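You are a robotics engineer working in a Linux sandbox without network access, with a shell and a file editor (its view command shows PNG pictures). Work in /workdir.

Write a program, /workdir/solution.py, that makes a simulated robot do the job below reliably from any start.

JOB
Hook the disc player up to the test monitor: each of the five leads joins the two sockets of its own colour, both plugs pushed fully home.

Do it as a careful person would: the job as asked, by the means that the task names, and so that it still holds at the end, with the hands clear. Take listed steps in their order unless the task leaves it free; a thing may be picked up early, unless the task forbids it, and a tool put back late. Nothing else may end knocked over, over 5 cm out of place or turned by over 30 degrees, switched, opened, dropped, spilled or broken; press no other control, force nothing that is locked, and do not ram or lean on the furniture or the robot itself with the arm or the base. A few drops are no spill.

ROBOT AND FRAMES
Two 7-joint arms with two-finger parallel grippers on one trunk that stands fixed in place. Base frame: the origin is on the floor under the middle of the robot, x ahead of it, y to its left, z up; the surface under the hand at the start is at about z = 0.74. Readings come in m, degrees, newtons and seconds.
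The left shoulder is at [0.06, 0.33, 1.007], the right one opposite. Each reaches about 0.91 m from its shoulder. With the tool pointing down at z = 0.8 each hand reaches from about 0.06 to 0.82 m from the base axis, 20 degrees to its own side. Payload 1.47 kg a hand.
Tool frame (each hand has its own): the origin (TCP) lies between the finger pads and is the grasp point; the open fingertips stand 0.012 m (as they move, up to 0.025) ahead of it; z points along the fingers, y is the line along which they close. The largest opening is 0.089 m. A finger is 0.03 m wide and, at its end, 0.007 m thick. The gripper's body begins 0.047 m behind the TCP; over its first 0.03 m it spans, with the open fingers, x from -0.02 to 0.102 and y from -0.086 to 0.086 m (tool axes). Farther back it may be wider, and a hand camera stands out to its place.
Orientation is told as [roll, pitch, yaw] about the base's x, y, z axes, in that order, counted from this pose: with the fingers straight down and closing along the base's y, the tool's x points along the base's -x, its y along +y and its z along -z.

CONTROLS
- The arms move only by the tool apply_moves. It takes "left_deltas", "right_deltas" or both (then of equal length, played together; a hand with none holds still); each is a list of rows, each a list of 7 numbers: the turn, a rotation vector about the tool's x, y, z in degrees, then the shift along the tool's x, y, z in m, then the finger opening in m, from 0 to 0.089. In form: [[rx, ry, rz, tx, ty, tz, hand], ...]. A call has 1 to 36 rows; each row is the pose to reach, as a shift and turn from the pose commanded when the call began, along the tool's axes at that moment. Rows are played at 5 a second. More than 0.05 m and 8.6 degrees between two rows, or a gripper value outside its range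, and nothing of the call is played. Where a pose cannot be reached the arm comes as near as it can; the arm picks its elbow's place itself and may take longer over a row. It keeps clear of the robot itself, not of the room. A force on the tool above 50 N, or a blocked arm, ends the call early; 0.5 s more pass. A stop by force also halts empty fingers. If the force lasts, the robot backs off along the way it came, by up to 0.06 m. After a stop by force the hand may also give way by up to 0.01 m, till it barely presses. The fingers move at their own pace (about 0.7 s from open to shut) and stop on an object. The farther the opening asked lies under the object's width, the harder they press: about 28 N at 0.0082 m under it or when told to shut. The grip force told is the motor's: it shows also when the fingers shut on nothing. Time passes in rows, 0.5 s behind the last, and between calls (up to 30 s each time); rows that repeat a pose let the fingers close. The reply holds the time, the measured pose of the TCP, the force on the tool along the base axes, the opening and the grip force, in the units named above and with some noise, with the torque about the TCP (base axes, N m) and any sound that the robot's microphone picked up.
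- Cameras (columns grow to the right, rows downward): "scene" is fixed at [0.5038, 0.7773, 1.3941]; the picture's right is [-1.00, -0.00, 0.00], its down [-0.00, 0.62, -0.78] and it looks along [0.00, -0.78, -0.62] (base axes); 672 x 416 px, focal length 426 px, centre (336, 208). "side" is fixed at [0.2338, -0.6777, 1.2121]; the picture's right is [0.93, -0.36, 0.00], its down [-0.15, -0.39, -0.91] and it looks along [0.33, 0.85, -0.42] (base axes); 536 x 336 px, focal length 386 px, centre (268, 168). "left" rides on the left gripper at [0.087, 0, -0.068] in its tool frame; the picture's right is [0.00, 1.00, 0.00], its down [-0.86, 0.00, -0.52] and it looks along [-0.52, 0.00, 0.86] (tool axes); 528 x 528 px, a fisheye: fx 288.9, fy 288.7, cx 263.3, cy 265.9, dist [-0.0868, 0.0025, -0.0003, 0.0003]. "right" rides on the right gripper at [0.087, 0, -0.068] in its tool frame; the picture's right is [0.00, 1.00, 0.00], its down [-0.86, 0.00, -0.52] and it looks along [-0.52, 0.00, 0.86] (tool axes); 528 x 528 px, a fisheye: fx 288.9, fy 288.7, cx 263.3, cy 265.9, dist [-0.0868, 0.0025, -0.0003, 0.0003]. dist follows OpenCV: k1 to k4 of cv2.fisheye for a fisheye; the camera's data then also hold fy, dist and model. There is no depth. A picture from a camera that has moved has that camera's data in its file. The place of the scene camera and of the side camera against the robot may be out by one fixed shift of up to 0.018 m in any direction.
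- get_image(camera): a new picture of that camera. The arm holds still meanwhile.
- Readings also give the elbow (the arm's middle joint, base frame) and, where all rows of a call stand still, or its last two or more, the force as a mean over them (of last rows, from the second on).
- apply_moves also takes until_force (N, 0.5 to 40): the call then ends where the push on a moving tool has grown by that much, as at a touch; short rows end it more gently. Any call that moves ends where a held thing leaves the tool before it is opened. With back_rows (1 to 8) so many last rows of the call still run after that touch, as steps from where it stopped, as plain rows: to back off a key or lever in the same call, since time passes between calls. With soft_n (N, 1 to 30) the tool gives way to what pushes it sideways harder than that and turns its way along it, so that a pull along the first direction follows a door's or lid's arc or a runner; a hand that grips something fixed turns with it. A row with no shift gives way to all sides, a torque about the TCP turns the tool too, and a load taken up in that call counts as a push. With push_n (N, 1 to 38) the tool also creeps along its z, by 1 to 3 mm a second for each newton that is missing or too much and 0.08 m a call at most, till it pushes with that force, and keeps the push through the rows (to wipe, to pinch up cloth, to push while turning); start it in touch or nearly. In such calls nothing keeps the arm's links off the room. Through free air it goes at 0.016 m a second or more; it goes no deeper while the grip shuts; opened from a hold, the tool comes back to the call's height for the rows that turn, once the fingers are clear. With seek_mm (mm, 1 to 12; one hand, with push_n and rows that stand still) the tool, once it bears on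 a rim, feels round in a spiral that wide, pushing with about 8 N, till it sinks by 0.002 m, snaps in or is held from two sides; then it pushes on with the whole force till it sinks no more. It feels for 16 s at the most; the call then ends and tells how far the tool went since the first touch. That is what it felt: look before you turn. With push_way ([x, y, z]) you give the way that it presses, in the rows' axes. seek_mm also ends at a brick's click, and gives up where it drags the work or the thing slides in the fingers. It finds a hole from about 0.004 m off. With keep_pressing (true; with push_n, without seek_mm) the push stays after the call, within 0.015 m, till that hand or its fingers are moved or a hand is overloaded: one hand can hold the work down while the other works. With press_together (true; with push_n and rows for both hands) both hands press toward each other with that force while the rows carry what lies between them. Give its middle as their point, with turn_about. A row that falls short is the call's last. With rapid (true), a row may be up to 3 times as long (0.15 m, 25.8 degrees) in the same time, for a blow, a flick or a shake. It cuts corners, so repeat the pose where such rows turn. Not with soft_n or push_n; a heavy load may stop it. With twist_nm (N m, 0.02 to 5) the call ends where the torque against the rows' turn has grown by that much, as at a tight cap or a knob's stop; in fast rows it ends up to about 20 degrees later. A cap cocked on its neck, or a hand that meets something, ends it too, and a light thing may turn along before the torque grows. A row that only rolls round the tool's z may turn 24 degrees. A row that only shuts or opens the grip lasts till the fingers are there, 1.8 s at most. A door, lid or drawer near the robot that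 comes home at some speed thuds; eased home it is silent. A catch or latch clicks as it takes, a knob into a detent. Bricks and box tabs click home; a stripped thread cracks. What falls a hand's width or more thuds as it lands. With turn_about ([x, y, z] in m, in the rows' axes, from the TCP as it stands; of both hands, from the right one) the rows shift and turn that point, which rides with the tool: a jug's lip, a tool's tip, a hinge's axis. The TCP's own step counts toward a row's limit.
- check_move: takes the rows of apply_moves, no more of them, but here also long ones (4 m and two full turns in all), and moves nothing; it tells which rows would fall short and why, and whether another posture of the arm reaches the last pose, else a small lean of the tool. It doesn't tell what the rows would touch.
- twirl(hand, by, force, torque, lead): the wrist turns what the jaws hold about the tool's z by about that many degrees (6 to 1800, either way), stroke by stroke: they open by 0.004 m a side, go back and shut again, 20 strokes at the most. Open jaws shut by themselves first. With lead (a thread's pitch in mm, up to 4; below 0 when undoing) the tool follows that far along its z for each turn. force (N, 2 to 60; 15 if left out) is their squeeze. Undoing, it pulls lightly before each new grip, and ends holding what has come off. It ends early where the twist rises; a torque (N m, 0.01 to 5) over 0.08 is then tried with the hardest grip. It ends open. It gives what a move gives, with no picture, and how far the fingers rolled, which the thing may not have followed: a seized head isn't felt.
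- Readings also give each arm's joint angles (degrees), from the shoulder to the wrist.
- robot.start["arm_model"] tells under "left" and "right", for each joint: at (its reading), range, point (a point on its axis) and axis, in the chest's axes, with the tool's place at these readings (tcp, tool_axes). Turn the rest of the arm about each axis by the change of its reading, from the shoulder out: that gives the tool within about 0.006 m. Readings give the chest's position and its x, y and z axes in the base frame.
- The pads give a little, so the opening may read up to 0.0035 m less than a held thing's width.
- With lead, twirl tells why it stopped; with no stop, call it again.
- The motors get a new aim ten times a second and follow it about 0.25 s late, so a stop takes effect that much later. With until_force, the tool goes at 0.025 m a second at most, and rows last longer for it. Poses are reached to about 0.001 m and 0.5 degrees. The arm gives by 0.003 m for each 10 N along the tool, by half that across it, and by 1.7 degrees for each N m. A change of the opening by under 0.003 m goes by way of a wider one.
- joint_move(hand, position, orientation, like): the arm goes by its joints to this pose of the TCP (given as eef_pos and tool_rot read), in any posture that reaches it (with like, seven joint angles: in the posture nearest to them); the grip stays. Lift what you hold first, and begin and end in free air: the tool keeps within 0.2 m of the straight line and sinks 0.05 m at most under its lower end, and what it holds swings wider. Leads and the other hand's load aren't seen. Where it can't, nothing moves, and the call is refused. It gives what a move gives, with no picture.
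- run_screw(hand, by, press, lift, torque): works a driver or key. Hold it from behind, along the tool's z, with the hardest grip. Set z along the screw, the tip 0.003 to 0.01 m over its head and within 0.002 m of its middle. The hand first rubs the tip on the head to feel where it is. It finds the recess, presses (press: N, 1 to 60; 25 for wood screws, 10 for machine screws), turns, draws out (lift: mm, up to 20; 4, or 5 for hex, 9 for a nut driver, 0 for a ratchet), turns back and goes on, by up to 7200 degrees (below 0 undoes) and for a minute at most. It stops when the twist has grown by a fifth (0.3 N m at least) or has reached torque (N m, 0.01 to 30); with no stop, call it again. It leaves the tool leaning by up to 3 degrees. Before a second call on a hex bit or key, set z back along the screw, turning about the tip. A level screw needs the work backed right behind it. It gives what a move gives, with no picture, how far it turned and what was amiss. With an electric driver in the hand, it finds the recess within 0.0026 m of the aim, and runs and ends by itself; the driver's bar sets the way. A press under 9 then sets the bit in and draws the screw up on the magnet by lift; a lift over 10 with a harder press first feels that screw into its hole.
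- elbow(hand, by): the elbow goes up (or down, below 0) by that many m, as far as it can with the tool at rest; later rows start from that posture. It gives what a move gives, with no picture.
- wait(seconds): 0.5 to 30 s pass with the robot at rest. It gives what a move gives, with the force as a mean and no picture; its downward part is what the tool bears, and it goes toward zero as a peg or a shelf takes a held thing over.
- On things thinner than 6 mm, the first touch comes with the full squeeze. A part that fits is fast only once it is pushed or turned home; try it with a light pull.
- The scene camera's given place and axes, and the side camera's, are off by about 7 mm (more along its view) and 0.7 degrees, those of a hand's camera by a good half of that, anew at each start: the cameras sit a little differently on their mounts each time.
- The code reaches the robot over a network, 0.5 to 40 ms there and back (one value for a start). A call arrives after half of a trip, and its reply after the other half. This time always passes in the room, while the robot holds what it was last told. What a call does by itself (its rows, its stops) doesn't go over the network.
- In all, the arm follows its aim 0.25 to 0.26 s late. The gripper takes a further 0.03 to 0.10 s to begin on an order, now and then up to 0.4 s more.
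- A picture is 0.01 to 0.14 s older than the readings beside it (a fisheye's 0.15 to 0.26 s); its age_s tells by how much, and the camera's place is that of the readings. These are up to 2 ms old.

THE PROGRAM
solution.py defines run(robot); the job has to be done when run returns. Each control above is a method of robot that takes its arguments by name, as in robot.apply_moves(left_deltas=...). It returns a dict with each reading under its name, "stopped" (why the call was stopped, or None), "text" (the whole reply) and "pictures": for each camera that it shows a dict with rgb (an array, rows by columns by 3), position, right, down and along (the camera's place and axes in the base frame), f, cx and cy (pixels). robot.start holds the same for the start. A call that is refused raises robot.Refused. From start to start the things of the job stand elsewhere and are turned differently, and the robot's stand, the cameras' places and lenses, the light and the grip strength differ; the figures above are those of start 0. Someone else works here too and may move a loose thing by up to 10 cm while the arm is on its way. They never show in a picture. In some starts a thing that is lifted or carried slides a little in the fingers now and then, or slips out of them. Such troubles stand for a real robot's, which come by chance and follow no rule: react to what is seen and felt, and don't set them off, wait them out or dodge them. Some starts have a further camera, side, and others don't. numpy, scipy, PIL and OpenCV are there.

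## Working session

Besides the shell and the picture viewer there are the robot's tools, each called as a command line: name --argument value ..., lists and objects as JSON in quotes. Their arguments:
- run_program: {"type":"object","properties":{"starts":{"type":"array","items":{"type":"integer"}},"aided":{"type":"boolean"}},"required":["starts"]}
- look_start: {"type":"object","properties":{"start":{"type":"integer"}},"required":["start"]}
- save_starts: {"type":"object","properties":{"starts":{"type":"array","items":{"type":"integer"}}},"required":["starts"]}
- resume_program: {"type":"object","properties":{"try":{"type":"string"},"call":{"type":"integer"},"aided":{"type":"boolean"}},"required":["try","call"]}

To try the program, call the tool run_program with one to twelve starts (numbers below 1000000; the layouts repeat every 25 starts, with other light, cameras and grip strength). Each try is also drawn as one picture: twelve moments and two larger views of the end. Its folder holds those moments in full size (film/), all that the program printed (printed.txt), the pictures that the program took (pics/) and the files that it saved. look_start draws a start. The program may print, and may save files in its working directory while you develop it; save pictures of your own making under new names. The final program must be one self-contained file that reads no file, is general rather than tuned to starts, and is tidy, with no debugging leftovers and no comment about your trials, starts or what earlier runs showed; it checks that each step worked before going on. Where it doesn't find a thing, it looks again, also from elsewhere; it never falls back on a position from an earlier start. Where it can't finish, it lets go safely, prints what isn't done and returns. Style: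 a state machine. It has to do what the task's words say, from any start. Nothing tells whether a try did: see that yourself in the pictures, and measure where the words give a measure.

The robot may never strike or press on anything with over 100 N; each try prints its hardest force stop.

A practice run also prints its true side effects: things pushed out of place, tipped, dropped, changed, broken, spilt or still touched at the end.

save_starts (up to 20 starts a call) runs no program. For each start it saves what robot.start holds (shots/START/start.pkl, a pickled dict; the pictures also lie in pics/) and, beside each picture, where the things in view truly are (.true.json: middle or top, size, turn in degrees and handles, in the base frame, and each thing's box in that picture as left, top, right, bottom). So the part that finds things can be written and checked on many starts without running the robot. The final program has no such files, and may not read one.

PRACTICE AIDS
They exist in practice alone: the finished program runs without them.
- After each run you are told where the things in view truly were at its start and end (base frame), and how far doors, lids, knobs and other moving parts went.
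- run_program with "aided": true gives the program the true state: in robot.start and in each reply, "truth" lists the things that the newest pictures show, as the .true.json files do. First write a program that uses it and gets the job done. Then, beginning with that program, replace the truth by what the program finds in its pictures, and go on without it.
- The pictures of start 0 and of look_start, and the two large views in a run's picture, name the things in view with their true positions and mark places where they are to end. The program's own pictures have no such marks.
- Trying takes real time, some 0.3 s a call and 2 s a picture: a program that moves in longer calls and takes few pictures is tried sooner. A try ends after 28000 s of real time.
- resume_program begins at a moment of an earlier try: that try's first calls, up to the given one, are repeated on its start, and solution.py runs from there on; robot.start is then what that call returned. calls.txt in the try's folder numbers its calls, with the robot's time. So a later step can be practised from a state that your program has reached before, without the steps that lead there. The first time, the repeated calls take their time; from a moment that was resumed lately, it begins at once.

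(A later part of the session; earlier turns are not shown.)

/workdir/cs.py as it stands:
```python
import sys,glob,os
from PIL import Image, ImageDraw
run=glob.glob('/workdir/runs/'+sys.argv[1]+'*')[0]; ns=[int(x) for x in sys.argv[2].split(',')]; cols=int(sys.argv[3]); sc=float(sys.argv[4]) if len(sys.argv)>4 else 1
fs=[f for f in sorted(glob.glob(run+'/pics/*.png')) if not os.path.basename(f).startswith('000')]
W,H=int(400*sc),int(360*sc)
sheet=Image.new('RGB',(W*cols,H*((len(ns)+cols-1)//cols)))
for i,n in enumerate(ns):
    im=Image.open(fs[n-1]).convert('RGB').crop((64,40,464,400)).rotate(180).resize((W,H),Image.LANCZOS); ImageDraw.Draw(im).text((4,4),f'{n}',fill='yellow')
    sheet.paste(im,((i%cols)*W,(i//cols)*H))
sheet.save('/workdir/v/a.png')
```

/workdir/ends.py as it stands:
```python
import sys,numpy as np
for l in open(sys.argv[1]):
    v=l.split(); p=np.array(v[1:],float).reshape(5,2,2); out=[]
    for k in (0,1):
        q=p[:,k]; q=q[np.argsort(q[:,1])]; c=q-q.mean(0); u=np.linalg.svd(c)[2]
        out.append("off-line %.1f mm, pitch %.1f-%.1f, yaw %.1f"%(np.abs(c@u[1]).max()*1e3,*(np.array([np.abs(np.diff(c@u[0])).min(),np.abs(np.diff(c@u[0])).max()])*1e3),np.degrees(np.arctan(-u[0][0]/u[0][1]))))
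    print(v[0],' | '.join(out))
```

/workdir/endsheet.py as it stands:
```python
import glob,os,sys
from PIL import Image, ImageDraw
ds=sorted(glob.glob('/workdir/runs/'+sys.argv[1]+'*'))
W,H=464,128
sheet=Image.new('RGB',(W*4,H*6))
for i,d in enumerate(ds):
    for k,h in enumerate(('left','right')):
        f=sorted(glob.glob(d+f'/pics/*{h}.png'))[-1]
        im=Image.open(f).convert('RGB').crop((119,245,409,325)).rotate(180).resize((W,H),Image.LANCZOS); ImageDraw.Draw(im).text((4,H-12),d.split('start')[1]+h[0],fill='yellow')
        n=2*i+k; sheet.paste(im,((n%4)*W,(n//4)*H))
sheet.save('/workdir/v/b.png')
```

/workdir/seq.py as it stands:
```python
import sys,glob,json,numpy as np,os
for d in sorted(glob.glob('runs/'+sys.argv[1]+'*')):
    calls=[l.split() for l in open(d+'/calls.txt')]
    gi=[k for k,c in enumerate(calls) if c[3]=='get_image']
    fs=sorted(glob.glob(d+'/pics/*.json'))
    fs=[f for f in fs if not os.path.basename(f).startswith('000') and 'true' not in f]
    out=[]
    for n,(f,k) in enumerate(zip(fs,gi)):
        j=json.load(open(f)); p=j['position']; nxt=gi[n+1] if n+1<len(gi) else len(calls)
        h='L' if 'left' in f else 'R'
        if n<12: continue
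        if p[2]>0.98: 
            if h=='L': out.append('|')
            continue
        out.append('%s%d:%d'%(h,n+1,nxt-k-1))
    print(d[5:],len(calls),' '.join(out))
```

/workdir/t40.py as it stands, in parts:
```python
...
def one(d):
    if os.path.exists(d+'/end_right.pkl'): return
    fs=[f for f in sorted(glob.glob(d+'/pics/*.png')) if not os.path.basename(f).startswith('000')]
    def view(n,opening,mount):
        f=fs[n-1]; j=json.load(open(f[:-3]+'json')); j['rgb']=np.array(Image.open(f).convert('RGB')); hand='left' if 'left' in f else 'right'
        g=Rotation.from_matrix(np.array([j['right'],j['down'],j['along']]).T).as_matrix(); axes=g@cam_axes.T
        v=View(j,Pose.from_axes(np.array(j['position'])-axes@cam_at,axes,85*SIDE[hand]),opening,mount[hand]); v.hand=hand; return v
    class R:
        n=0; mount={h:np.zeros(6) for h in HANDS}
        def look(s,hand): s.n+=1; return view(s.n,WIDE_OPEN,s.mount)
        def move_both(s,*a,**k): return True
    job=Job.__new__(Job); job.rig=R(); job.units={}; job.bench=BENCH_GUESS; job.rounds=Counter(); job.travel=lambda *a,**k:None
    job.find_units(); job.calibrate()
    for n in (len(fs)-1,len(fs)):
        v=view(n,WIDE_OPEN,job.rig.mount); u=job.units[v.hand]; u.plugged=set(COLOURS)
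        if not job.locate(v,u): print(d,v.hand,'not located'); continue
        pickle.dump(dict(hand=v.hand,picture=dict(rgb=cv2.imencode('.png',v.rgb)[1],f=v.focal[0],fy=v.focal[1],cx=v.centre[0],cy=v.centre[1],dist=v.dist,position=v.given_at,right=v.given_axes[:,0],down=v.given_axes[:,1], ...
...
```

run_program --starts '[5017,5020,5022,5023,5018,5003,5024,5009,5021,5015,5016,5006]'

```text
start 5017: the program ran to its end; ended at 493 s after 301 calls; force stops 0; side effects: none; picture: runs/038_start5017/film.png
truly, at the start (base frame, m): red phono lead middle [0.426, 0.037, 0.744]; red plug middle [0.414, 0.288, 0.746], turned -178.0 degrees; red plug middle [0.438, -0.214, 0.746], turned 3.0 degrees; white phono lead middle [0.437, -0.028, 0.743]; white plug middle [0.361, 0.211, 0.746], turned -161.0 degrees; white plug middle [0.475, -0.274, 0.746], turned 3.0 degrees; green phono lead middle [0.518, 0.033, 0.743]; green plug middle [0.497, 0.283, 0.746], turned 22.0 degrees; green plug middle [0.544, -0.217, 0.746], turned 18.0 degrees; orange phono lead middle [0.631, -0.018, 0.743]; orange plug middle [0.607, 0.229, 0.746], turned 10.0 degrees; orange plug middle [0.675, -0.264, 0.746], turned 102.0 degrees; blue phono lead middle [0.607, 0.055, 0.744]; blue plug middle [0.64, 0.303, 0.746], turned -1.0 degrees; blue plug middle [0.615, -0.192, 0.746], turned 151.0 degrees
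truly, at the end (base frame, m): red phono lead middle [0.595, 0.019, 0.76]; red plug middle [0.683, 0.193, 0.772], turned -26.0 degrees; red plug middle [0.702, -0.156, 0.771], turned -94.0 degrees; white phono lead middle [0.563, 0.079, 0.756]; white plug middle [0.682, 0.16, 0.772], turned 120.0 degrees; white plug middle [0.702, -0.024, 0.772], turned 89.0 degrees; green phono lead middle [0.586, 0.103, 0.756]; green plug middle [0.685, 0.259, 0.772], turned -142.0 degrees; green plug middle [0.702, -0.057, 0.772], turned 88.0 degrees; orange phono lead middle [0.569, 0.031, 0.752]; orange plug middle [0.68, 0.127, 0.772], turned -93.0 degrees; orange plug middle [0.702, -0.09, 0.772], turned -32.0 degrees; blue phono lead middle [0.596, 0.052, 0.754]; blue plug middle [0.684, 0.226, 0.772], turned 89.0 degrees; blue plug middle [0.702, -0.123, 0.772], turned 89.0 degrees; blue damper middle [0.503, 0.426, 0.753], turned -90.0 degrees
All five leads are home at both ends.

start 5020: the program ran to its end; ended at 498 s after 304 calls; force stops 0; side effects: none; picture: runs/038_start5020/film.png
truly, at the start (base frame, m): red phono lead middle [0.505, -0.015, 0.744]; red plug middle [0.474, 0.228, 0.746], turned 150.0 degrees; red plug middle [0.566, -0.256, 0.746], turned -172.0 degrees; white phono lead middle [0.444, 0.031, 0.743]; white plug middle [0.452, 0.282, 0.746], turned 13.0 degrees; white plug middle [0.44, -0.221, 0.746], turned 9.0 degrees; green phono lead middle [0.514, 0.039, 0.744]; green plug middle [0.553, 0.286, 0.746], turned 6.0 degrees; green plug middle [0.477, -0.21, 0.746], turned 173.0 degrees; orange phono lead middle [0.533, 0.082, 0.743]; orange plug middle [0.495, 0.328, 0.746], turned 121.0 degrees; orange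 plug middle [0.569, -0.163, 0.746], turned 30.0 degrees; blue phono lead middle [0.656, -0.007, 0.743]; blue plug middle [0.627, 0.242, 0.746], turned 18.0 degrees; blue plug middle [0.691, -0.256, 0.746], turned 27.0 degrees; blue damper middle [0.503, 0.476, 0.753], turned -90.0 degrees
truly, at the end (base frame, m): red phono lead middle [0.584, 0.064, 0.758]; red plug middle [0.692, 0.231, 0.772], turned -149.0 degrees; red plug middle [0.68, -0.11, 0.772], turned 18.0 degrees; white phono lead middle [0.56, 0.117, 0.757]; white plug middle [0.693, 0.199, 0.772], turned -36.0 degrees; white plug middle [0.687, 0.021, 0.772], turned 84.0 degrees; green phono lead middle [0.576, 0.144, 0.755]; green plug middle [0.688, 0.297, 0.772], turned -87.0 degrees; green plug middle [0.685, -0.012, 0.772], turned -92.0 degrees; orange phono lead middle [0.567, 0.084, 0.753]; orange plug middle [0.695, 0.166, 0.772], turned -147.0 degrees; orange plug middle [0.684, -0.045, 0.772], turned 86.0 degrees; blue phono lead middle [0.585, 0.096, 0.753]; blue plug middle [0.69, 0.264, 0.772], turned -114.0 degrees; blue plug middle [0.682, -0.078, 0.772], turned -19.0 degrees; blue damper middle [0.503, 0.476, 0.753], turned -90.0 degrees
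All five leads are home at both ends.

start 5022: the program ran to its end; ended at 512 s after 315 calls; force stops 0; side effects: none; picture: runs/038_start5022/film.png
truly, at the start (base frame, m): red phono lead middle [0.466, 0.097, 0.744]; red plug middle [0.456, 0.347, 0.746], turned 42.0 degrees; red plug middle [0.48, -0.153, 0.746], turned 49.0 degrees; white phono lead middle [0.476, 0.045, 0.743]; white plug middle [0.509, 0.294, 0.746], turned 1.0 degrees; white plug middle [0.446, -0.205, 0.746], turned 3.0 degrees; green phono lead middle [0.578, -0.004, 0.743]; green plug middle [0.659, 0.228, 0.747], turned 78.0 degrees; green plug middle [0.53, -0.248, 0.746], turned -5.0 degrees; orange phono lead middle [0.617, 0.001, 0.744]; orange plug middle [0.599, 0.251, 0.746], turned 5.0 degrees; orange plug middle [0.645, -0.249, 0.746], turned 49.0 degrees; blue phono lead middle [0.64, 0.128, 0.743]; blue plug middle [0.613, 0.377, 0.746], turned 13.0 degrees; blue plug middle [0.67, -0.121, 0.746], turned 35.0 degrees
truly, at the end (base frame, m): red phono lead middle [0.59, 0.076, 0.758]; red plug middle [0.689, 0.249, 0.772], turned -145.0 degrees; red plug middle [0.69, -0.104, 0.772], turned -30.0 degrees; white phono lead middle [0.563, 0.131, 0.753]; white plug middle [0.69, 0.216, 0.772], turned -165.0 degrees; white plug middle [0.694, 0.027, 0.772], turned 85.0 degrees; green phono lead middle [0.602, 0.135, 0.759]; green plug middle [0.687, 0.315, 0.772], turned -88.0 degrees; green plug middle [0.693, -0.005, 0.772], turned 89.0 degrees; orange phono lead middle [0.596, 0.057, 0.755]; orange plug middle [0.691, 0.183, 0.772], turned 92.0 degrees; orange plug middle [0.692, -0.039, 0.772], turned 89.0 degrees; blue phono lead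 middle [0.594, 0.111, 0.752]; blue plug middle [0.688, 0.282, 0.772], turned -159.0 degrees; blue plug middle [0.691, -0.072, 0.772], turned -91.0 degrees; blue damper middle [0.503, 0.476, 0.753], turned -90.0 degrees
All five leads are home at both ends.

start 5023: the program ran to its end; ended at 494 s after 297 calls; force stops 0; side effects: none; picture: runs/038_start5023/film.png
truly, at the start (base frame, m): red phono lead middle [0.411, -0.115, 0.743]; red plug middle [0.382, 0.135, 0.746], turned 18.0 degrees; red plug middle [0.445, -0.364, 0.746], turned 22.0 degrees; white phono lead middle [0.472, 0.017, 0.743]; white plug middle [0.436, 0.266, 0.746], turned 28.0 degrees; white plug middle [0.514, -0.231, 0.746], turned 24.0 degrees; green phono lead middle [0.594, -0.069, 0.744]; green plug middle [0.619, 0.177, 0.746], turned 74.0 degrees; green plug middle [0.577, -0.318, 0.746], turned 4.0 degrees; orange phono lead middle [0.593, 0.028, 0.743]; orange plug middle [0.581, 0.277, 0.746], turned 9.0 degrees; orange plug middle [0.604, -0.221, 0.746], turned 153.0 degrees; blue phono lead middle [0.637, 0.005, 0.743]; blue plug middle [0.638, 0.257, 0.746], turned 8.0 degrees; blue plug middle [0.641, -0.246, 0.746], turned 15.0 degrees; blue damper middle [0.503, 0.376, 0.753], turned -90.0 degrees
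truly, at the end (base frame, m): red phono lead middle [0.577, -0.041, 0.761]; red plug middle [0.676, 0.129, 0.772], turned -79.0 degrees; red plug middle [0.693, -0.202, 0.772], turned -65.0 degrees; white phono lead middle [0.559, 0.01, 0.756]; white plug middle [0.682, 0.096, 0.772], turned -95.0 degrees; white plug middle [0.697, -0.07, 0.772], turned -36.0 degrees; green phono lead middle [0.571, 0.025, 0.753]; green plug middle [0.664, 0.194, 0.772], turned -80.0 degrees; green plug middle [0.696, -0.103, 0.772], turned -91.0 degrees; orange phono lead middle [0.574, -0.008, 0.754]; orange plug middle [0.688, 0.064, 0.772], turned 161.0 degrees; orange plug middle [0.695, -0.136, 0.772], turned 88.0 degrees; blue phono lead middle [0.577, -0.003, 0.752]; blue plug middle [0.67, 0.161, 0.772], turned -80.0 degrees; blue plug middle [0.694, -0.169, 0.772], turned -59.0 degrees; blue damper middle [0.503, 0.376, 0.753], turned -90.0 degrees
All five leads are home at both ends.

start 5018: the program ran to its end; ended at 565 s after 340 calls; force stops 0; side effects: none; picture: runs/038_start5018/film.png
truly, at the start (base frame, m): red phono lead middle [0.436, 0.01, 0.743]; red plug middle [0.437, 0.262, 0.746], turned 12.0 degrees; red plug middle [0.44, -0.241, 0.746], turned 29.0 degrees; white phono lead middle [0.475, 0.151, 0.743]; white plug middle [0.504, 0.401, 0.746], turned 13.0 degrees; white plug middle [0.458, -0.1, 0.746], turned 6.0 degrees; green phono lead middle [0.536, 0.164, 0.743]; green plug middle [0.544, 0.416, 0.746], turned 16.0 degrees; green plug middle [0.533, -0.087, 0.746], turned 11.0 degrees; orange phono lead middle [0.645, 0.063, 0.743]; orange plug middle [0.604, 0.31, 0.746], turned 31.0 degrees; orange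 plug middle [0.69, -0.184, 0.746], turned 24.0 degrees; blue phono lead middle [0.626, 0.077, 0.744]; blue plug middle [0.671, 0.325, 0.746], turned -10.0 degrees; blue plug middle [0.61, -0.173, 0.746], turned 171.0 degrees; blue damper middle [0.503, 0.526, 0.753], turned -90.0 degrees
truly, at the end (base frame, m): red phono lead middle [0.584, 0.129, 0.754]; red plug middle [0.683, 0.302, 0.772], turned -151.0 degrees; red plug middle [0.674, -0.05, 0.772], turned 1.0 degrees; white phono lead middle [0.551, 0.19, 0.754]; white plug middle [0.681, 0.269, 0.772], turned 174.0 degrees; white plug middle [0.675, 0.082, 0.772], turned 88.0 degrees; green phono lead middle [0.574, 0.206, 0.753]; green plug middle [0.686, 0.368, 0.772], turned 130.0 degrees; green plug middle [0.675, 0.049, 0.772], turned 89.0 degrees; orange phono lead middle [0.562, 0.156, 0.753]; orange plug middle [0.679, 0.236, 0.772], turned 87.0 degrees; orange plug middle [0.674, 0.016, 0.772], turned 89.0 degrees; blue phono lead middle [0.583, 0.166, 0.754]; blue plug middle [0.684, 0.335, 0.772], turned 144.0 degrees; blue plug middle [0.674, -0.017, 0.772], turned 89.0 degrees; blue damper middle [0.503, 0.526, 0.753], turned -90.0 degrees
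All five leads are home at both ends.

start 5003: the program ran to its end; ended at 552 s after 332 calls; force stops 0; side effects: none; picture: runs/038_start5003/film.png
truly, at the start (base frame, m): red phono lead middle [0.474, 0.015, 0.743]; red plug middle [0.432, 0.262, 0.746], turned 19.0 degrees; red plug middle [0.522, -0.231, 0.746], turned 24.0 degrees; white phono lead middle [0.493, 0.001, 0.744]; white plug middle [0.506, 0.253, 0.746], turned 176.0 degrees; white plug middle [0.471, -0.249, 0.746], turned -4.0 degrees; green phono lead middle [0.54, 0.135, 0.743]; green plug middle [0.542, 0.386, 0.746], turned 17.0 degrees; green plug middle [0.543, -0.117, 0.746], turned 13.0 degrees; orange phono lead middle [0.683, 0.204, 0.743]; orange plug middle [0.752, 0.445, 0.746], turned -80.0 degrees; orange plug middle [0.616, -0.038, 0.747], turned 75.0 degrees; blue phono lead middle [0.652, 0.003, 0.743]; blue plug middle [0.622, 0.253, 0.746], turned 16.0 degrees; blue plug middle [0.687, -0.246, 0.746], turned 24.0 degrees; blue damper middle [0.503, 0.476, 0.753], turned -90.0 degrees
truly, at the end (base frame, m): red phono lead middle [0.58, 0.088, 0.76]; red plug middle [0.678, 0.259, 0.772], turned 114.0 degrees; red plug middle [0.68, -0.093, 0.772], turned -68.0 degrees; white phono lead middle [0.555, 0.136, 0.753]; white plug middle [0.677, 0.227, 0.772], turned 179.0 degrees; white plug middle [0.689, 0.039, 0.772], turned 84.0 degrees; green phono lead middle [0.576, 0.172, 0.753]; green plug middle [0.681, 0.325, 0.772], turned -131.0 degrees; green plug middle [0.687, 0.006, 0.772], turned 84.0 degrees; orange phono lead middle [0.555, 0.093, 0.754]; orange plug middle [0.675, 0.194, 0.772], turned 128.0 degrees; orange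 plug middle [0.684, -0.027, 0.772], turned 0.0 degrees; blue phono lead middle [0.584, 0.12, 0.752]; blue plug middle [0.679, 0.293, 0.772], turned 94.0 degrees; blue plug middle [0.682, -0.06, 0.772], turned -64.0 degrees; blue damper middle [0.503, 0.476, 0.753], turned -90.0 degrees
All five leads are home at both ends.

start 5024: the program ran to its end; ended at 570 s after 329 calls; force stops 0; side effects: none; picture: runs/038_start5024/film.png
truly, at the start (base frame, m): red phono lead middle [0.457, -0.057, 0.743]; red plug middle [0.429, 0.193, 0.746], turned 18.0 degrees; red plug middle [0.491, -0.306, 0.746], turned 22.0 degrees; white phono lead middle [0.498, 0.081, 0.743]; white plug middle [0.488, 0.333, 0.746], turned 22.0 degrees; white plug middle [0.514, -0.17, 0.746], turned 18.0 degrees; green phono lead middle [0.605, -0.032, 0.743]; green plug middle [0.614, 0.219, 0.746], turned 16.0 degrees; green plug middle [0.602, -0.284, 0.746], turned 11.0 degrees; orange phono lead middle [0.549, -0.021, 0.743]; orange plug middle [0.572, 0.229, 0.746], turned 5.0 degrees; orange plug middle [0.531, -0.272, 0.746], turned 14.0 degrees; blue phono lead middle [0.694, 0.137, 0.743]; blue plug middle [0.761, 0.379, 0.746], turned -22.0 degrees; blue plug middle [0.633, -0.107, 0.746], turned 49.0 degrees; blue damper middle [0.503, 0.426, 0.753], turned -90.0 degrees
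truly, at the end (base frame, m): red phono lead middle [0.584, 0.004, 0.758]; red plug middle [0.681, 0.17, 0.772], turned 138.0 degrees; red plug middle [0.694, -0.165, 0.772], turned 9.0 degrees; white phono lead middle [0.557, 0.051, 0.755]; white plug middle [0.687, 0.138, 0.772], turned -82.0 degrees; white plug middle [0.687, -0.034, 0.772], turned -79.0 degrees; green phono lead middle [0.576, 0.062, 0.753]; green plug middle [0.667, 0.234, 0.772], turned 102.0 degrees; green plug middle [0.688, -0.067, 0.772], turned -9.0 degrees; orange phono lead middle [0.569, 0.014, 0.754]; orange plug middle [0.695, 0.105, 0.772], turned -162.0 degrees; orange plug middle [0.69, -0.1, 0.772], turned -9.0 degrees; blue phono lead middle [0.58, 0.023, 0.755]; blue plug middle [0.675, 0.202, 0.772], turned -79.0 degrees; blue plug middle [0.692, -0.132, 0.772], turned -59.0 degrees; blue damper middle [0.503, 0.426, 0.753], turned -90.0 degrees
All five leads are home at both ends.

start 5009: the program ran to its end; ended at 510 s after 311 calls; force stops 0; side effects: none; picture: runs/038_start5009/film.png
truly, at the start (base frame, m): red phono lead middle [0.436, 0.029, 0.743]; red plug middle [0.473, 0.278, 0.746], turned 3.0 degrees; red plug middle [0.404, -0.22, 0.746], turned 7.0 degrees; white phono lead middle [0.479, -0.051, 0.743]; white plug middle [0.522, 0.197, 0.746], turned 10.0 degrees; white plug middle [0.441, -0.3, 0.746], turned 5.0 degrees; green phono lead middle [0.651, -0.033, 0.743]; green plug middle [0.65, 0.218, 0.746], turned 18.0 degrees; green plug middle [0.657, -0.285, 0.746], turned 13.0 degrees; orange phono lead middle [0.562, 0.016, 0.744]; orange plug middle [0.607, 0.26, 0.746], turned 0.0 degrees; orange plug middle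 [0.559, -0.233, 0.746], turned 9.0 degrees; blue phono lead middle [0.589, 0.06, 0.743]; blue plug middle [0.561, 0.309, 0.746], turned 17.0 degrees; blue plug middle [0.622, -0.188, 0.746], turned 21.0 degrees; blue damper middle [0.503, 0.426, 0.753], turned -90.0 degrees
truly, at the end (base frame, m): red phono lead middle [0.589, 0.008, 0.759]; red plug middle [0.685, 0.187, 0.772], turned -157.0 degrees; red plug middle [0.699, -0.16, 0.772], turned 24.0 degrees; white phono lead middle [0.567, 0.072, 0.754]; white plug middle [0.69, 0.154, 0.772], turned 122.0 degrees; white plug middle [0.699, -0.029, 0.772], turned 89.0 degrees; green phono lead middle [0.578, 0.091, 0.753]; green plug middle [0.675, 0.252, 0.772], turned 132.0 degrees; green plug middle [0.699, -0.062, 0.772], turned -57.0 degrees; orange phono lead middle [0.579, 0.02, 0.759]; orange plug middle [0.696, 0.122, 0.772], turned 13.0 degrees; orange plug middle [0.699, -0.095, 0.772], turned 91.0 degrees; blue phono lead middle [0.589, 0.044, 0.754]; blue plug middle [0.68, 0.22, 0.772], turned 161.0 degrees; blue plug middle [0.699, -0.128, 0.772], turned 52.0 degrees; blue damper middle [0.503, 0.426, 0.753], turned -90.0 degrees
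All five leads are home at both ends.

start 5021: the program ran to its end; ended at 662 s after 381 calls; force stops 0; side effects: none; picture: runs/038_start5021/film.png
truly, at the start (base frame, m): red phono lead middle [0.464, -0.059, 0.743]; red plug middle [0.413, 0.188, 0.746], turned 21.0 degrees; red plug middle [0.52, -0.304, 0.746], turned 14.0 degrees; white phono lead middle [0.497, 0.047, 0.744]; white plug middle [0.516, 0.297, 0.746], turned -1.0 degrees; white plug middle [0.43, -0.189, 0.746], turned 57.0 degrees; green phono lead middle [0.639, -0.02, 0.743]; green plug middle [0.671, 0.226, 0.746], turned 4.0 degrees; green plug middle [0.624, -0.27, 0.746], turned 10.0 degrees; orange phono lead middle [0.601, 0.06, 0.743]; orange plug middle [0.606, 0.312, 0.746], turned 7.0 degrees; orange plug middle [0.602, -0.191, 0.746], turned 12.0 degrees; blue phono lead middle [0.682, -0.053, 0.744]; blue plug middle [0.624, 0.193, 0.746], turned 85.0 degrees; blue plug middle [0.73, -0.3, 0.746], turned 11.0 degrees
truly, at the end (base frame, m): red phono lead middle [0.587, 0.016, 0.76]; red plug middle [0.69, 0.184, 0.772], turned 10.0 degrees; red plug middle [0.692, -0.156, 0.772], turned -39.0 degrees; white phono lead middle [0.567, 0.073, 0.754]; white plug middle [0.692, 0.151, 0.772], turned -177.0 degrees; white plug middle [0.7, -0.024, 0.772], turned 86.0 degrees; green phono lead middle [0.585, 0.08, 0.753]; green plug middle [0.687, 0.249, 0.772], turned 113.0 degrees; green plug middle [0.698, -0.057, 0.772], turned 86.0 degrees; orange phono lead middle [0.58, 0.03, 0.753]; orange plug middle [0.694, 0.118, 0.772], turned 113.0 degrees; orange plug middle [0.696, -0.09, 0.772], turned 49.0 degrees; blue phono lead middle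 [0.59, 0.044, 0.757]; blue plug middle [0.688, 0.217, 0.772], turned -22.0 degrees; blue plug middle [0.694, -0.123, 0.772], turned 147.0 degrees; blue damper middle [0.503, 0.426, 0.753], turned -90.0 degrees
All five leads are home at both ends.

start 5015: the program ran to its end; ended at 490 s after 298 calls; force stops 0; side effects: none; picture: runs/038_start5015/film.png
truly, at the start (base frame, m): red phono lead middle [0.406, 0.041, 0.743]; red plug middle [0.346, 0.285, 0.746], turned 25.0 degrees; red plug middle [0.471, -0.202, 0.746], turned 29.0 degrees; white phono lead middle [0.535, 0.001, 0.743]; white plug middle [0.522, 0.252, 0.746], turned 23.0 degrees; white plug middle [0.553, -0.25, 0.746], turned 18.0 degrees; green phono lead middle [0.64, -0.019, 0.744]; green plug middle [0.656, 0.23, 0.746], turned 11.0 degrees; green plug middle [0.633, -0.269, 0.746], turned 6.0 degrees; orange phono lead middle [0.565, 0.127, 0.743]; orange plug middle [0.548, 0.378, 0.746], turned 14.0 degrees; orange plug middle [0.587, -0.124, 0.746], turned 23.0 degrees; blue phono lead middle [0.643, 0.119, 0.743]; blue plug middle [0.631, 0.36, 0.746], turned 137.0 degrees; blue plug middle [0.663, -0.122, 0.746], turned 156.0 degrees; meter front shell middle [0.435, -0.538, 0.757], turned -90.0 degrees
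truly, at the end (base frame, m): red phono lead middle [0.595, 0.078, 0.761]; red plug middle [0.702, 0.24, 0.772], turned 35.0 degrees; red plug middle [0.697, -0.093, 0.772], turned 34.0 degrees; white phono lead middle [0.571, 0.122, 0.755]; white plug middle [0.702, 0.207, 0.772], turned 91.0 degrees; white plug middle [0.698, 0.039, 0.772], turned 88.0 degrees; green phono lead middle [0.589, 0.146, 0.753]; green plug middle [0.702, 0.306, 0.772], turned -108.0 degrees; green plug middle [0.698, 0.006, 0.772], turned 88.0 degrees; orange phono lead middle [0.574, 0.09, 0.754]; orange plug middle [0.702, 0.174, 0.772], turned 130.0 degrees; orange plug middle [0.697, -0.027, 0.772], turned 89.0 degrees; blue phono lead middle [0.6, 0.119, 0.752]; blue plug middle [0.702, 0.273, 0.772], turned -144.0 degrees; blue plug middle [0.697, -0.06, 0.772], turned -54.0 degrees; blue damper middle [0.503, 0.476, 0.753], turned -90.0 degrees
All five leads are home at both ends.

start 5016: the program ran to its end; ended at 497 s after 297 calls; force stops 0; side effects: none; picture: runs/038_start5016/film.png
truly, at the start (base frame, m): red phono lead middle [0.422, -0.021, 0.743]; red plug middle [0.442, 0.229, 0.746], turned 7.0 degrees; red plug middle [0.407, -0.272, 0.746], turned 11.0 degrees; white phono lead middle [0.476, 0.075, 0.743]; white plug middle [0.462, 0.326, 0.746], turned 18.0 degrees; white plug middle [0.496, -0.176, 0.746], turned 14.0 degrees; green phono lead middle [0.588, -0.021, 0.743]; green plug middle [0.571, 0.23, 0.746], turned 89.0 degrees; green plug middle [0.61, -0.272, 0.746], turned 15.0 degrees; orange phono lead middle [0.561, 0.052, 0.743]; orange plug middle [0.594, 0.302, 0.746], turned 0.0 degrees; orange plug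 middle [0.533, -0.198, 0.746], turned 10.0 degrees; blue phono lead middle [0.637, 0.072, 0.743]; blue plug middle [0.64, 0.324, 0.746], turned 11.0 degrees; blue plug middle [0.639, -0.179, 0.746], turned 20.0 degrees; test monitor middle [0.767, -0.093, 0.844], turned -99.0 degrees
truly, at the end (base frame, m): red phono lead middle [0.556, 0.035, 0.758]; red plug middle [0.661, 0.195, 0.772], turned 171.0 degrees; red plug middle [0.66, -0.143, 0.772], turned -12.0 degrees; white phono lead middle [0.54, 0.073, 0.753]; white plug middle [0.66, 0.162, 0.772], turned 171.0 degrees; white plug middle [0.68, -0.013, 0.772], turned 4.0 degrees; green phono lead middle [0.576, 0.093, 0.757]; green plug middle [0.663, 0.261, 0.772], turned -4.0 degrees; green plug middle [0.675, -0.045, 0.772], turned -139.0 degrees; orange phono lead middle [0.573, 0.028, 0.753]; orange plug middle [0.659, 0.13, 0.772], turned -87.0 degrees; orange plug middle [0.67, -0.078, 0.772], turned -125.0 degrees; blue phono lead middle [0.566, 0.067, 0.754]; blue plug middle [0.662, 0.229, 0.772], turned -92.0 degrees; blue plug middle [0.665, -0.11, 0.772], turned -98.0 degrees; blue damper middle [0.503, 0.426, 0.753], turned -90.0 degrees
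All five leads are home at both ends.

start 5006: the program ran to its end; ended at 490 s after 297 calls; force stops 0; side effects: none; picture: runs/038_start5006/film.png
truly, at the start (base frame, m): red phono lead middle [0.48, -0.077, 0.743]; red plug middle [0.457, 0.174, 0.746], turned 17.0 degrees; red plug middle [0.508, -0.327, 0.746], turned 21.0 degrees; white phono lead middle [0.438, -0.11, 0.743]; white plug middle [0.419, 0.141, 0.746], turned 24.0 degrees; white plug middle [0.461, -0.36, 0.746], turned 19.0 degrees; green phono lead middle [0.641, -0.129, 0.746]; green plug middle [0.622, 0.122, 0.746], turned -178.0 degrees; green plug middle [0.643, -0.381, 0.746], turned -2.0 degrees; orange phono lead middle [0.634, -0.021, 0.743]; orange plug middle [0.67, 0.228, 0.746], turned -4.0 degrees; orange plug middle [0.608, -0.272, 0.746], turned -33.0 degrees; blue phono lead middle [0.617, -0.028, 0.744]; blue plug middle [0.63, 0.216, 0.746], turned 140.0 degrees; blue plug middle [0.638, -0.275, 0.746], turned 177.0 degrees
truly, at the end (base frame, m): red phono lead middle [0.585, -0.043, 0.757]; red plug middle [0.689, 0.125, 0.772], turned -163.0 degrees; red plug middle [0.691, -0.208, 0.772], turned 23.0 degrees; white phono lead middle [0.56, 0.009, 0.756]; white plug middle [0.691, 0.092, 0.772], turned -135.0 degrees; white plug middle [0.69, -0.076, 0.772], turned 5.0 degrees; green phono lead middle [0.58, 0.027, 0.756]; green plug middle [0.685, 0.191, 0.772], turned 4.0 degrees; green plug middle [0.69, -0.109, 0.772], turned 91.0 degrees; orange phono lead middle [0.599, -0.022, 0.754]; orange plug middle [0.693, 0.059, 0.772], turned -87.0 degrees; orange plug middle [0.69, -0.142, 0.772], turned 91.0 degrees; blue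 phono lead middle [0.595, -0.001, 0.752]; blue plug middle [0.687, 0.158, 0.772], turned 123.0 degrees; blue plug middle [0.69, -0.175, 0.772], turned 87.0 degrees; blue damper middle [0.503, 0.376, 0.753], turned -90.0 degrees
All five leads are home at both ends.
```

```bash
cd /workdir && python3 endsheet.py 038; python3 seq.py 038 | sed -E 's/ \| [LR][0-9]+:9 [LR][0-9]+:1[123] [LR][0-9]+:[12]/ ./g'
cat > ends038.txt <<'E'
5017 .683 .193 .702 -.156 .682 .16 .702 -.024 .685 .259 .702 -.057 .68 .127 .702 -.09 .684 .226 .702 -.123
5020 .692 .231 .68 -.11 .693 .199 .687 .021 .688 .297 .685 -.012 .695 .166 .684 -.045 .69 .264 .682 -.078
5022 .689 .249 .69 -.104 .69 .216 .694 .027 .687 .315 .693 -.005 .691 .183 .692 -.039 .688 .282 .691 -.072
5023 .676 .129 .693 -.202 .682 .096 .697 -.07 .664 .194 .696 -.103 .688 .064 .695 -.136 .67 .161 .694 -.169
5018 .683 .302 .674 -.05 .681 .269 .675 .082 .686 .368 .675 .049 .679 .236 .674 .016 .684 .335 .674 -.017
5003 .678 .259 .68 -.093 .677 .227 .689 .039 .681 .325 .687 .006 .675 .194 .684 -.027 .679 .293 .682 -.06
5024 .681 .17 .694 -.165 .687 .138 .687 -.034 .667 .234 .688 -.067 .695 .105 .69 -.1 .675 .202 .692 -.132
5009 .685 .187 .699 -.16 .69 .154 .699 -.029 .675 .252 .699 -.062 .696 .122 .699 -.095 .68 .22 .699 -.128
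5021 .69 .184 .692 -.156 .692 .151 .7 -.024 .687 .249 .698 -.057 .694 .118 .696 -.09 .688 .217 .694 -.123
5015 .702 .24 .697 -.093 .702 .207 .698 .039 .702 .306 .698 .006 .702 .174 .697 -.027 .702 .273 .697 -.06
5016 .661 .195 .66 -.143 .66 .162 .68 -.013 .663 .261 .675 -.045 .659 .13 .67 -.078 .662 .229 .665 -.11
5006 .689 .125 .691 -.208 .691 .092 .69 -.076 .685 .191 .69 -.109 .693 .059 .69 -.142 .687 .158 .69 -.175
E
python3 ends.py ends038.txt
sed -e "s/    if os.path.exists.*//" -e "s/        if not job.locate(v,u)/        c0,y0=u.centre.copy(),u.yaw; job.locate(v,u); print(d[-4:],v.hand,'moved %.0f mm, %.1f deg'%(norm(u.centre-c0)*1e3,u.yaw-y0))\n        if not job.locate(v,u)/" t40.py > t44.py; OMP_NUM_THREADS=1 python3 t44.py 038 | sort | paste - -
```

```text
038_start5003 332 . | R20:11 L21:14 . . . . . . . . . L67:0 R68:1
038_start5006 297 . . . . . . . . . . L63:0 R64:1
038_start5009 311 . | L20:10 . . . . . . . . . L66:0 R67:1
038_start5015 298 . . . . . . . . . . L63:0 R64:1
038_start5016 297 . . . . . . . . . . L63:0 R64:1
038_start5017 301 . . . . . . . . . . L63:0 R64:1
038_start5018 340 | L15:10 . | L23:13 | | . . . . . . . . . L73:0 R74:1
038_start5020 304 . . . . . . . . . . L63:0 R64:1
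038_start5021 381 . | L20:11 R21:14 | L24:11 . . . . . | R52:9 R53:22 . . . . L74:0 R75:1
038_start5022 315 . . . . | R35:12 . . . . . . L66:0 R67:1
038_start5023 297 . . . . . . . . . . L63:0 R64:1
038_start5024 329 . | R20:11 L21:15 . . . . . . . . . L67:0 R68:1
5017 off-line 0.4 mm, pitch 33.0-33.1, yaw -2.1 | off-line 0.0 mm, pitch 33.0-33.0, yaw -0.0
5020 off-line 0.4 mm, pitch 32.0-33.1, yaw 3.0 | off-line 0.4 mm, pitch 32.1-33.1, yaw -3.0
5022 off-line 0.0 mm, pitch 33.0-33.0, yaw 1.7 | off-line 0.0 mm, pitch 32.0-34.0, yaw -1.7
5023 off-line 0.1 mm, pitch 32.6-33.5, yaw 10.5 | off-line 0.0 mm, pitch 33.0-33.0, yaw -1.7
5018 off-line 0.4 mm, pitch 33.0-33.1, yaw -2.9 | off-line 0.4 mm, pitch 33.0-33.0, yaw -0.5
5003 off-line 0.4 mm, pitch 32.0-34.0, yaw -2.4 | off-line 0.4 mm, pitch 33.1-33.1, yaw -4.0
5024 off-line 0.8 mm, pitch 32.5-33.9, yaw 11.9 | off-line 0.4 mm, pitch 32.1-33.1, yaw 3.1
5009 off-line 0.5 mm, pitch 32.4-33.4, yaw 9.1 | off-line 0.0 mm, pitch 32.0-33.0, yaw -0.0
5021 off-line 0.4 mm, pitch 32.0-33.1, yaw 3.1 | off-line 0.0 mm, pitch 33.1-33.1, yaw -3.5
5015 off-line 0.0 mm, pitch 33.0-33.0, yaw -0.0 | off-line 0.4 mm, pitch 33.0-33.0, yaw -0.5
5016 off-line 0.0 mm, pitch 32.0-34.0, yaw -1.7 | off-line 0.0 mm, pitch 32.4-33.4, yaw -8.7
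5006 off-line 0.0 mm, pitch 33.1-33.1, yaw 3.5 | off-line 0.4 mm, pitch 33.0-33.0, yaw 0.3
5003 left moved 3 mm, 0.4 deg	5003 right moved 2 mm, -0.6 deg
5006 left moved 0 mm, 0.1 deg	5006 right moved 1 mm, -0.4 deg
5009 left moved 0 mm, 0.1 deg	5009 right moved 0 mm, -0.1 deg
5015 left moved 0 mm, 0.4 deg	5015 right moved 0 mm, -0.0 deg
5016 left moved 2 mm, -0.3 deg	5016 right moved 0 mm, -0.1 deg
5017 left moved 2 mm, 0.4 deg	5017 right moved 1 mm, -0.0 deg
5018 left moved 5 mm, 0.1 deg	5018 right moved 1 mm, 0.3 deg
5020 left moved 2 mm, -0.0 deg	5020 right moved 0 mm, -0.1 deg
5021 left moved 6 mm, -0.3 deg	5021 right moved 1 mm, -0.2 deg
5022 left moved 0 mm, 0.1 deg	5022 right moved 0 mm, 0.0 deg
5023 left moved 1 mm, 0.1 deg	5023 right moved 0 mm, -0.0 deg
5024 left moved 7 mm, 1.7 deg	5024 right moved 1 mm, 0.0 deg
```

View /workdir/v/b.png

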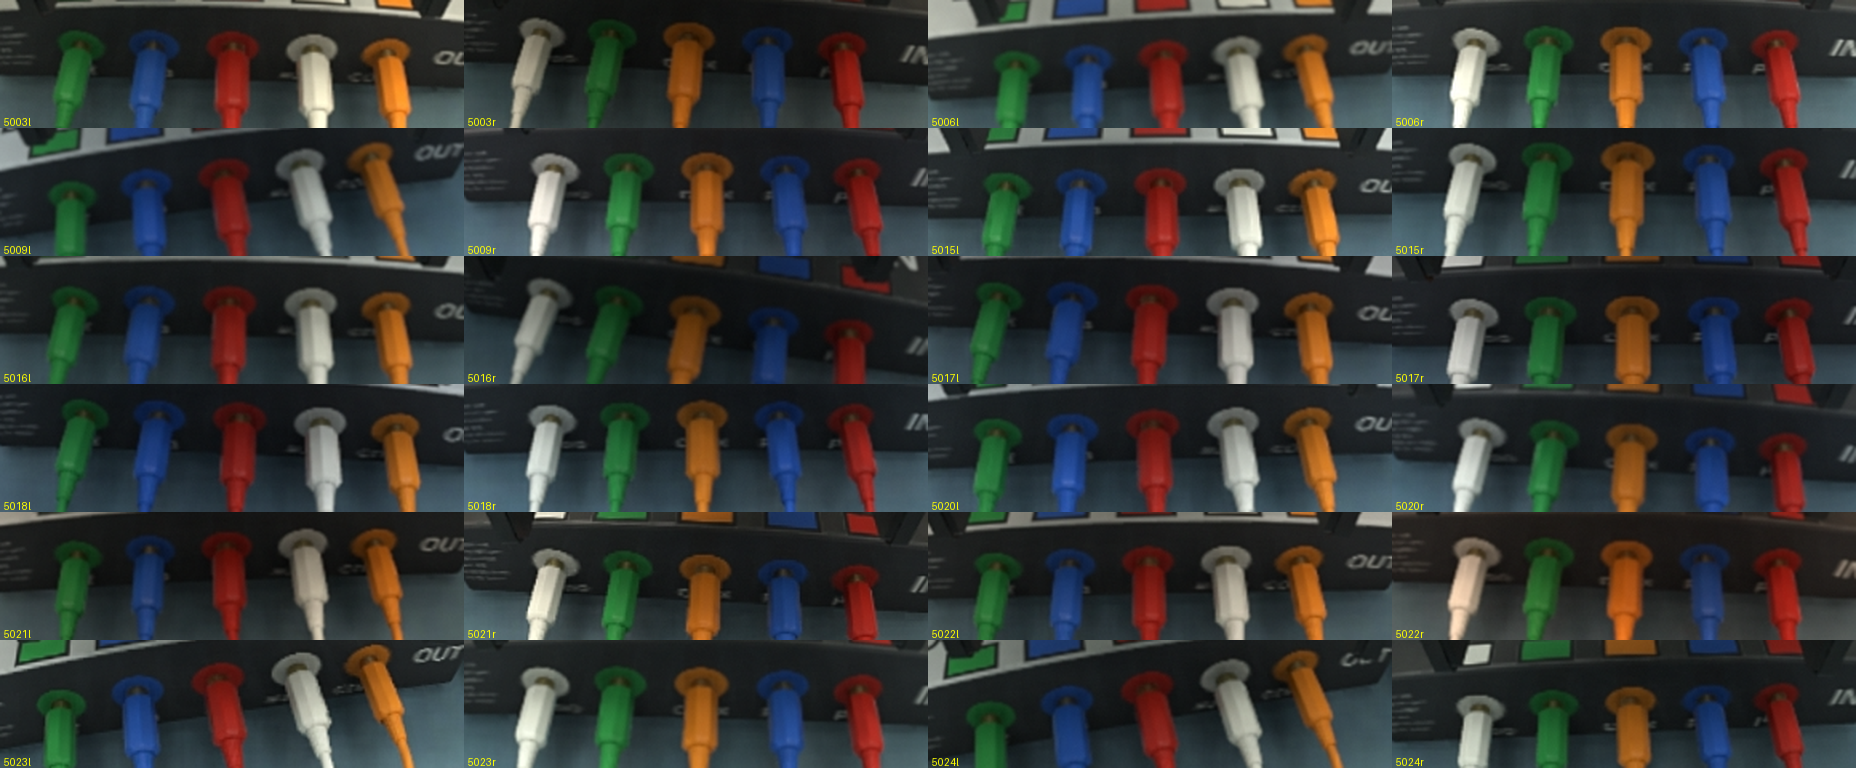

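View /workdir/runs/038_start5021/film.png

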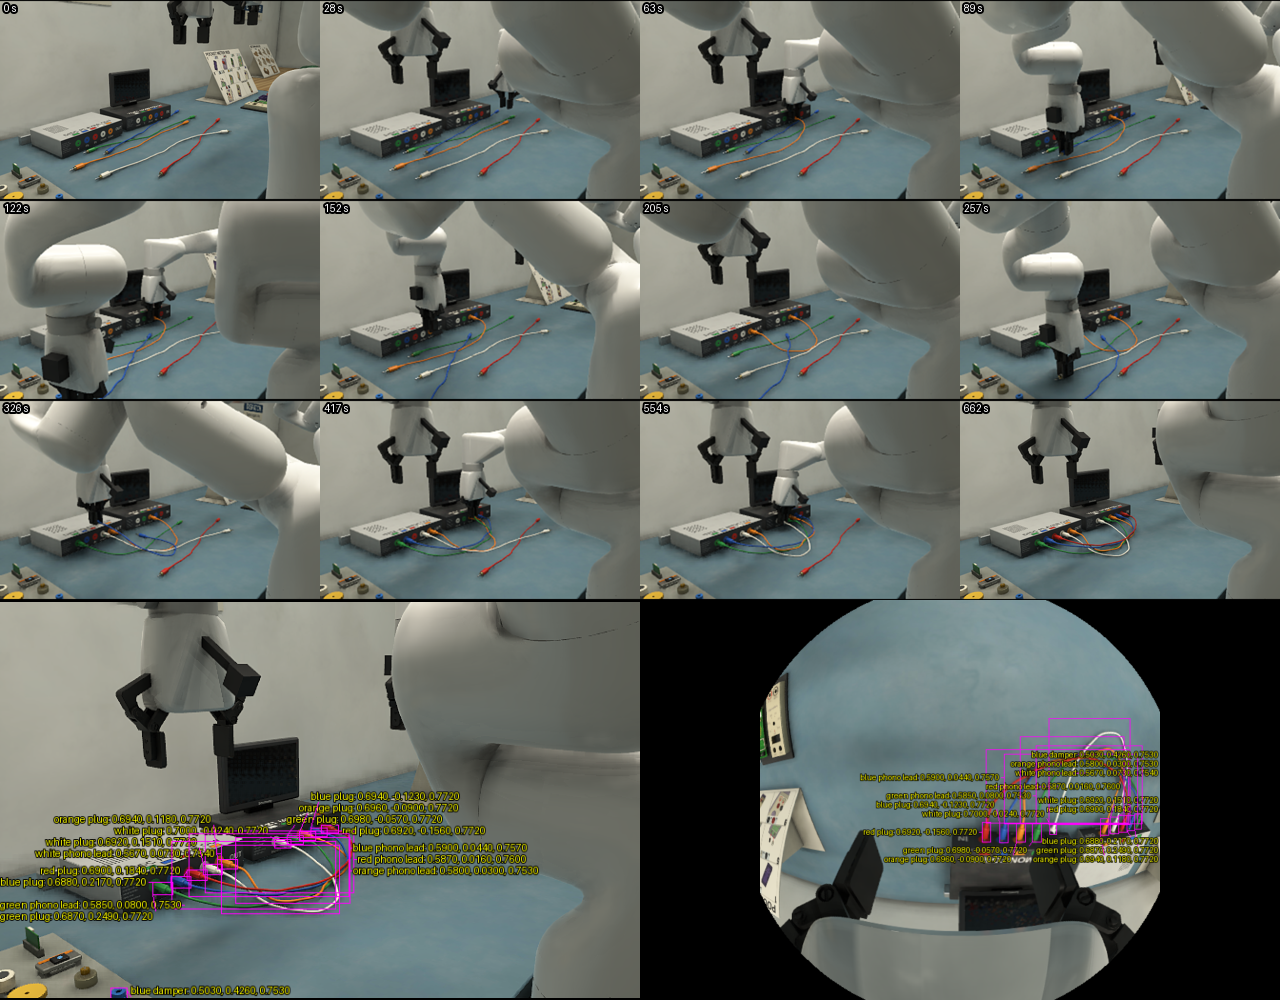

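```bash
cd /workdir && python3 - <<'E'
for d,n in (('runs/038_start5022',35),('runs/038_start5021',53),('runs/038_start5018',23)):
    L=[l.split() for l in open(d+'/calls.txt')]; gi=[k for k,l in enumerate(L) if 'get_image' in l]
    print(d,' '.join('#%s:%.1f'%(L[k][0],float(L[k][1])-float(L[k-1][1])) for k in range(gi[n-1]+1,gi[n])))
E
python3 cs.py 038_start5022 34,35,37,38,39,40 6 0.75; cp v/a.png v/c.png; python3 cs.py 038_start5018 21,23,24,26,30,31 6 0.75; cp v/a.png v/d.png; python3 cs.py 038_start5021 52,53,55,56,57,58 6 0.75; python3 -c "
import cv2,numpy as np
cv2.imwrite('v/a.png',np.vstack([cv2.imread('v/%s.png'%k) for k in 'cad']))"
cat > solution.py <<'E'
def run(robot):
    print([l for l in robot.start['text'].splitlines() if l.startswith(('right_eef','right_width','stopped','heard'))])
E
```

```text
runs/038_start5022 #136:1.1 #137:1.3 #138:1.5 #139:1.2 #140:1.3 #141:1.7 #142:0.8 #143:1.3 #144:3.0 #145:1.3 #146:1.3 #147:3.8
runs/038_start5021 #247:1.1 #248:1.7 #249:0.8 #250:0.7 #251:2.7 #252:1.8 #253:17.0 #254:1.3 #255:1.5 #256:1.5 #257:1.5 #258:1.1 #259:1.1 #260:1.1 #261:1.6 #262:1.1 #263:1.6 #264:5.8 #265:3.6 #266:1.3 #267:1.3 #268:3.7
runs/038_start5018 #69:1.1 #70:1.3 #71:1.5 #72:1.1 #73:1.3 #74:1.7 #75:0.8 #76:1.3 #77:16.2 #78:1.7 #79:1.3 #80:1.4 #81:4.1
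```

View /workdir/v/a.png

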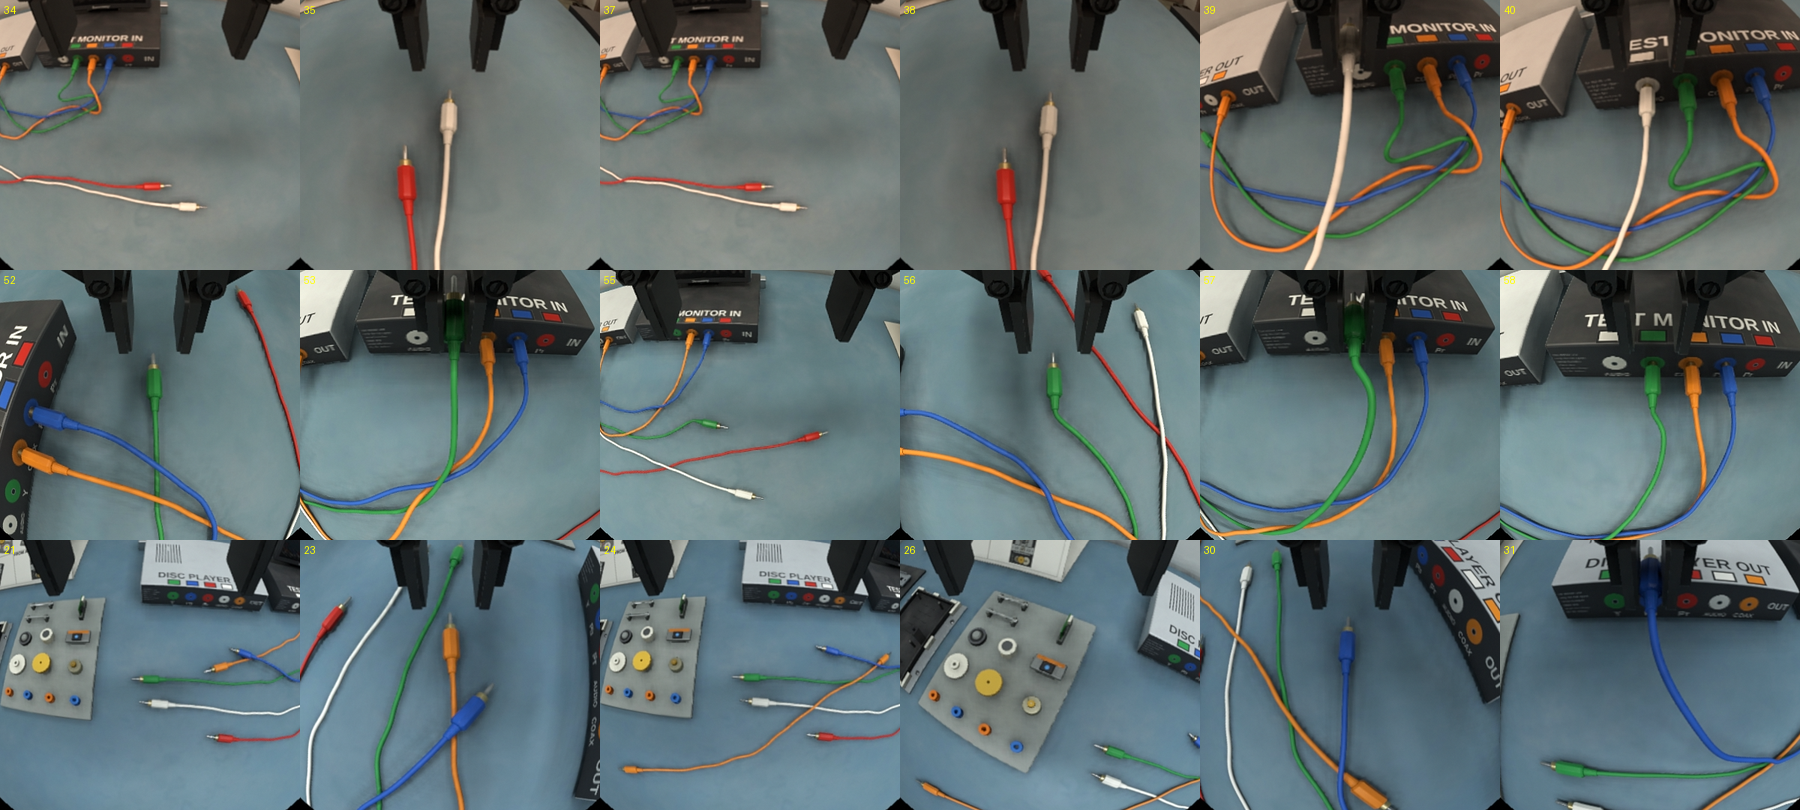

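resume_program --try "038_start5022" --call 144

```text
start 5022: the program ran to its end; ended at 225 s after 0 calls; force stops 0; side effects: none; picture: runs/039_start5022/film.png
truly, at the start (base frame, m): red phono lead middle [0.466, 0.097, 0.744]; red plug middle [0.456, 0.347, 0.746], turned 42.0 degrees; red plug middle [0.48, -0.153, 0.746], turned 49.0 degrees; white phono lead middle [0.476, 0.045, 0.743]; white plug middle [0.509, 0.294, 0.746], turned 1.0 degrees; white plug middle [0.446, -0.205, 0.746], turned 3.0 degrees; green phono lead middle [0.578, -0.004, 0.743]; green plug middle [0.659, 0.228, 0.747], turned 78.0 degrees; green plug middle [0.53, -0.248, 0.746], turned -5.0 degrees; orange phono lead middle [0.617, 0.001, 0.744]; orange plug middle [0.599, 0.251, 0.746], turned 5.0 degrees; orange plug middle [0.645, -0.249, 0.746], turned 49.0 degrees; blue phono lead middle [0.64, 0.128, 0.743]; blue plug middle [0.613, 0.377, 0.746], turned 13.0 degrees; blue plug middle [0.67, -0.121, 0.746], turned 35.0 degrees
truly, at the end (base frame, m): red phono lead middle [0.466, 0.097, 0.744]; red plug middle [0.456, 0.347, 0.747], turned 3.0 degrees; red plug middle [0.48, -0.153, 0.747], turned -179.0 degrees; white phono lead middle [0.477, 0.045, 0.743]; white plug middle [0.509, 0.294, 0.747], turned -5.0 degrees; white plug middle [0.446, -0.204, 0.747], turned 171.0 degrees; green phono lead middle [0.604, 0.049, 0.753]; green plug middle [0.662, 0.23, 0.747], turned -35.0 degrees; green plug middle [0.693, -0.006, 0.772], turned 86.0 degrees; orange phono lead middle [0.597, 0.065, 0.755]; orange plug middle [0.691, 0.183, 0.772], turned 92.0 degrees; orange plug middle [0.692, -0.039, 0.772], turned 90.0 degrees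; blue phono lead middle [0.614, 0.12, 0.749]; blue plug middle [0.617, 0.366, 0.747], turned 12.0 degrees; blue plug middle [0.691, -0.072, 0.772], turned -91.0 degrees; blue damper middle [0.503, 0.476, 0.753], turned -90.0 degrees
['right_eef_pos: [0.4485, -0.1803, 0.8173]', 'right_width: 0.0001', 'stopped in row 4 (right hand): the held thing left the tool; the commanded pose is now the measured one']
```

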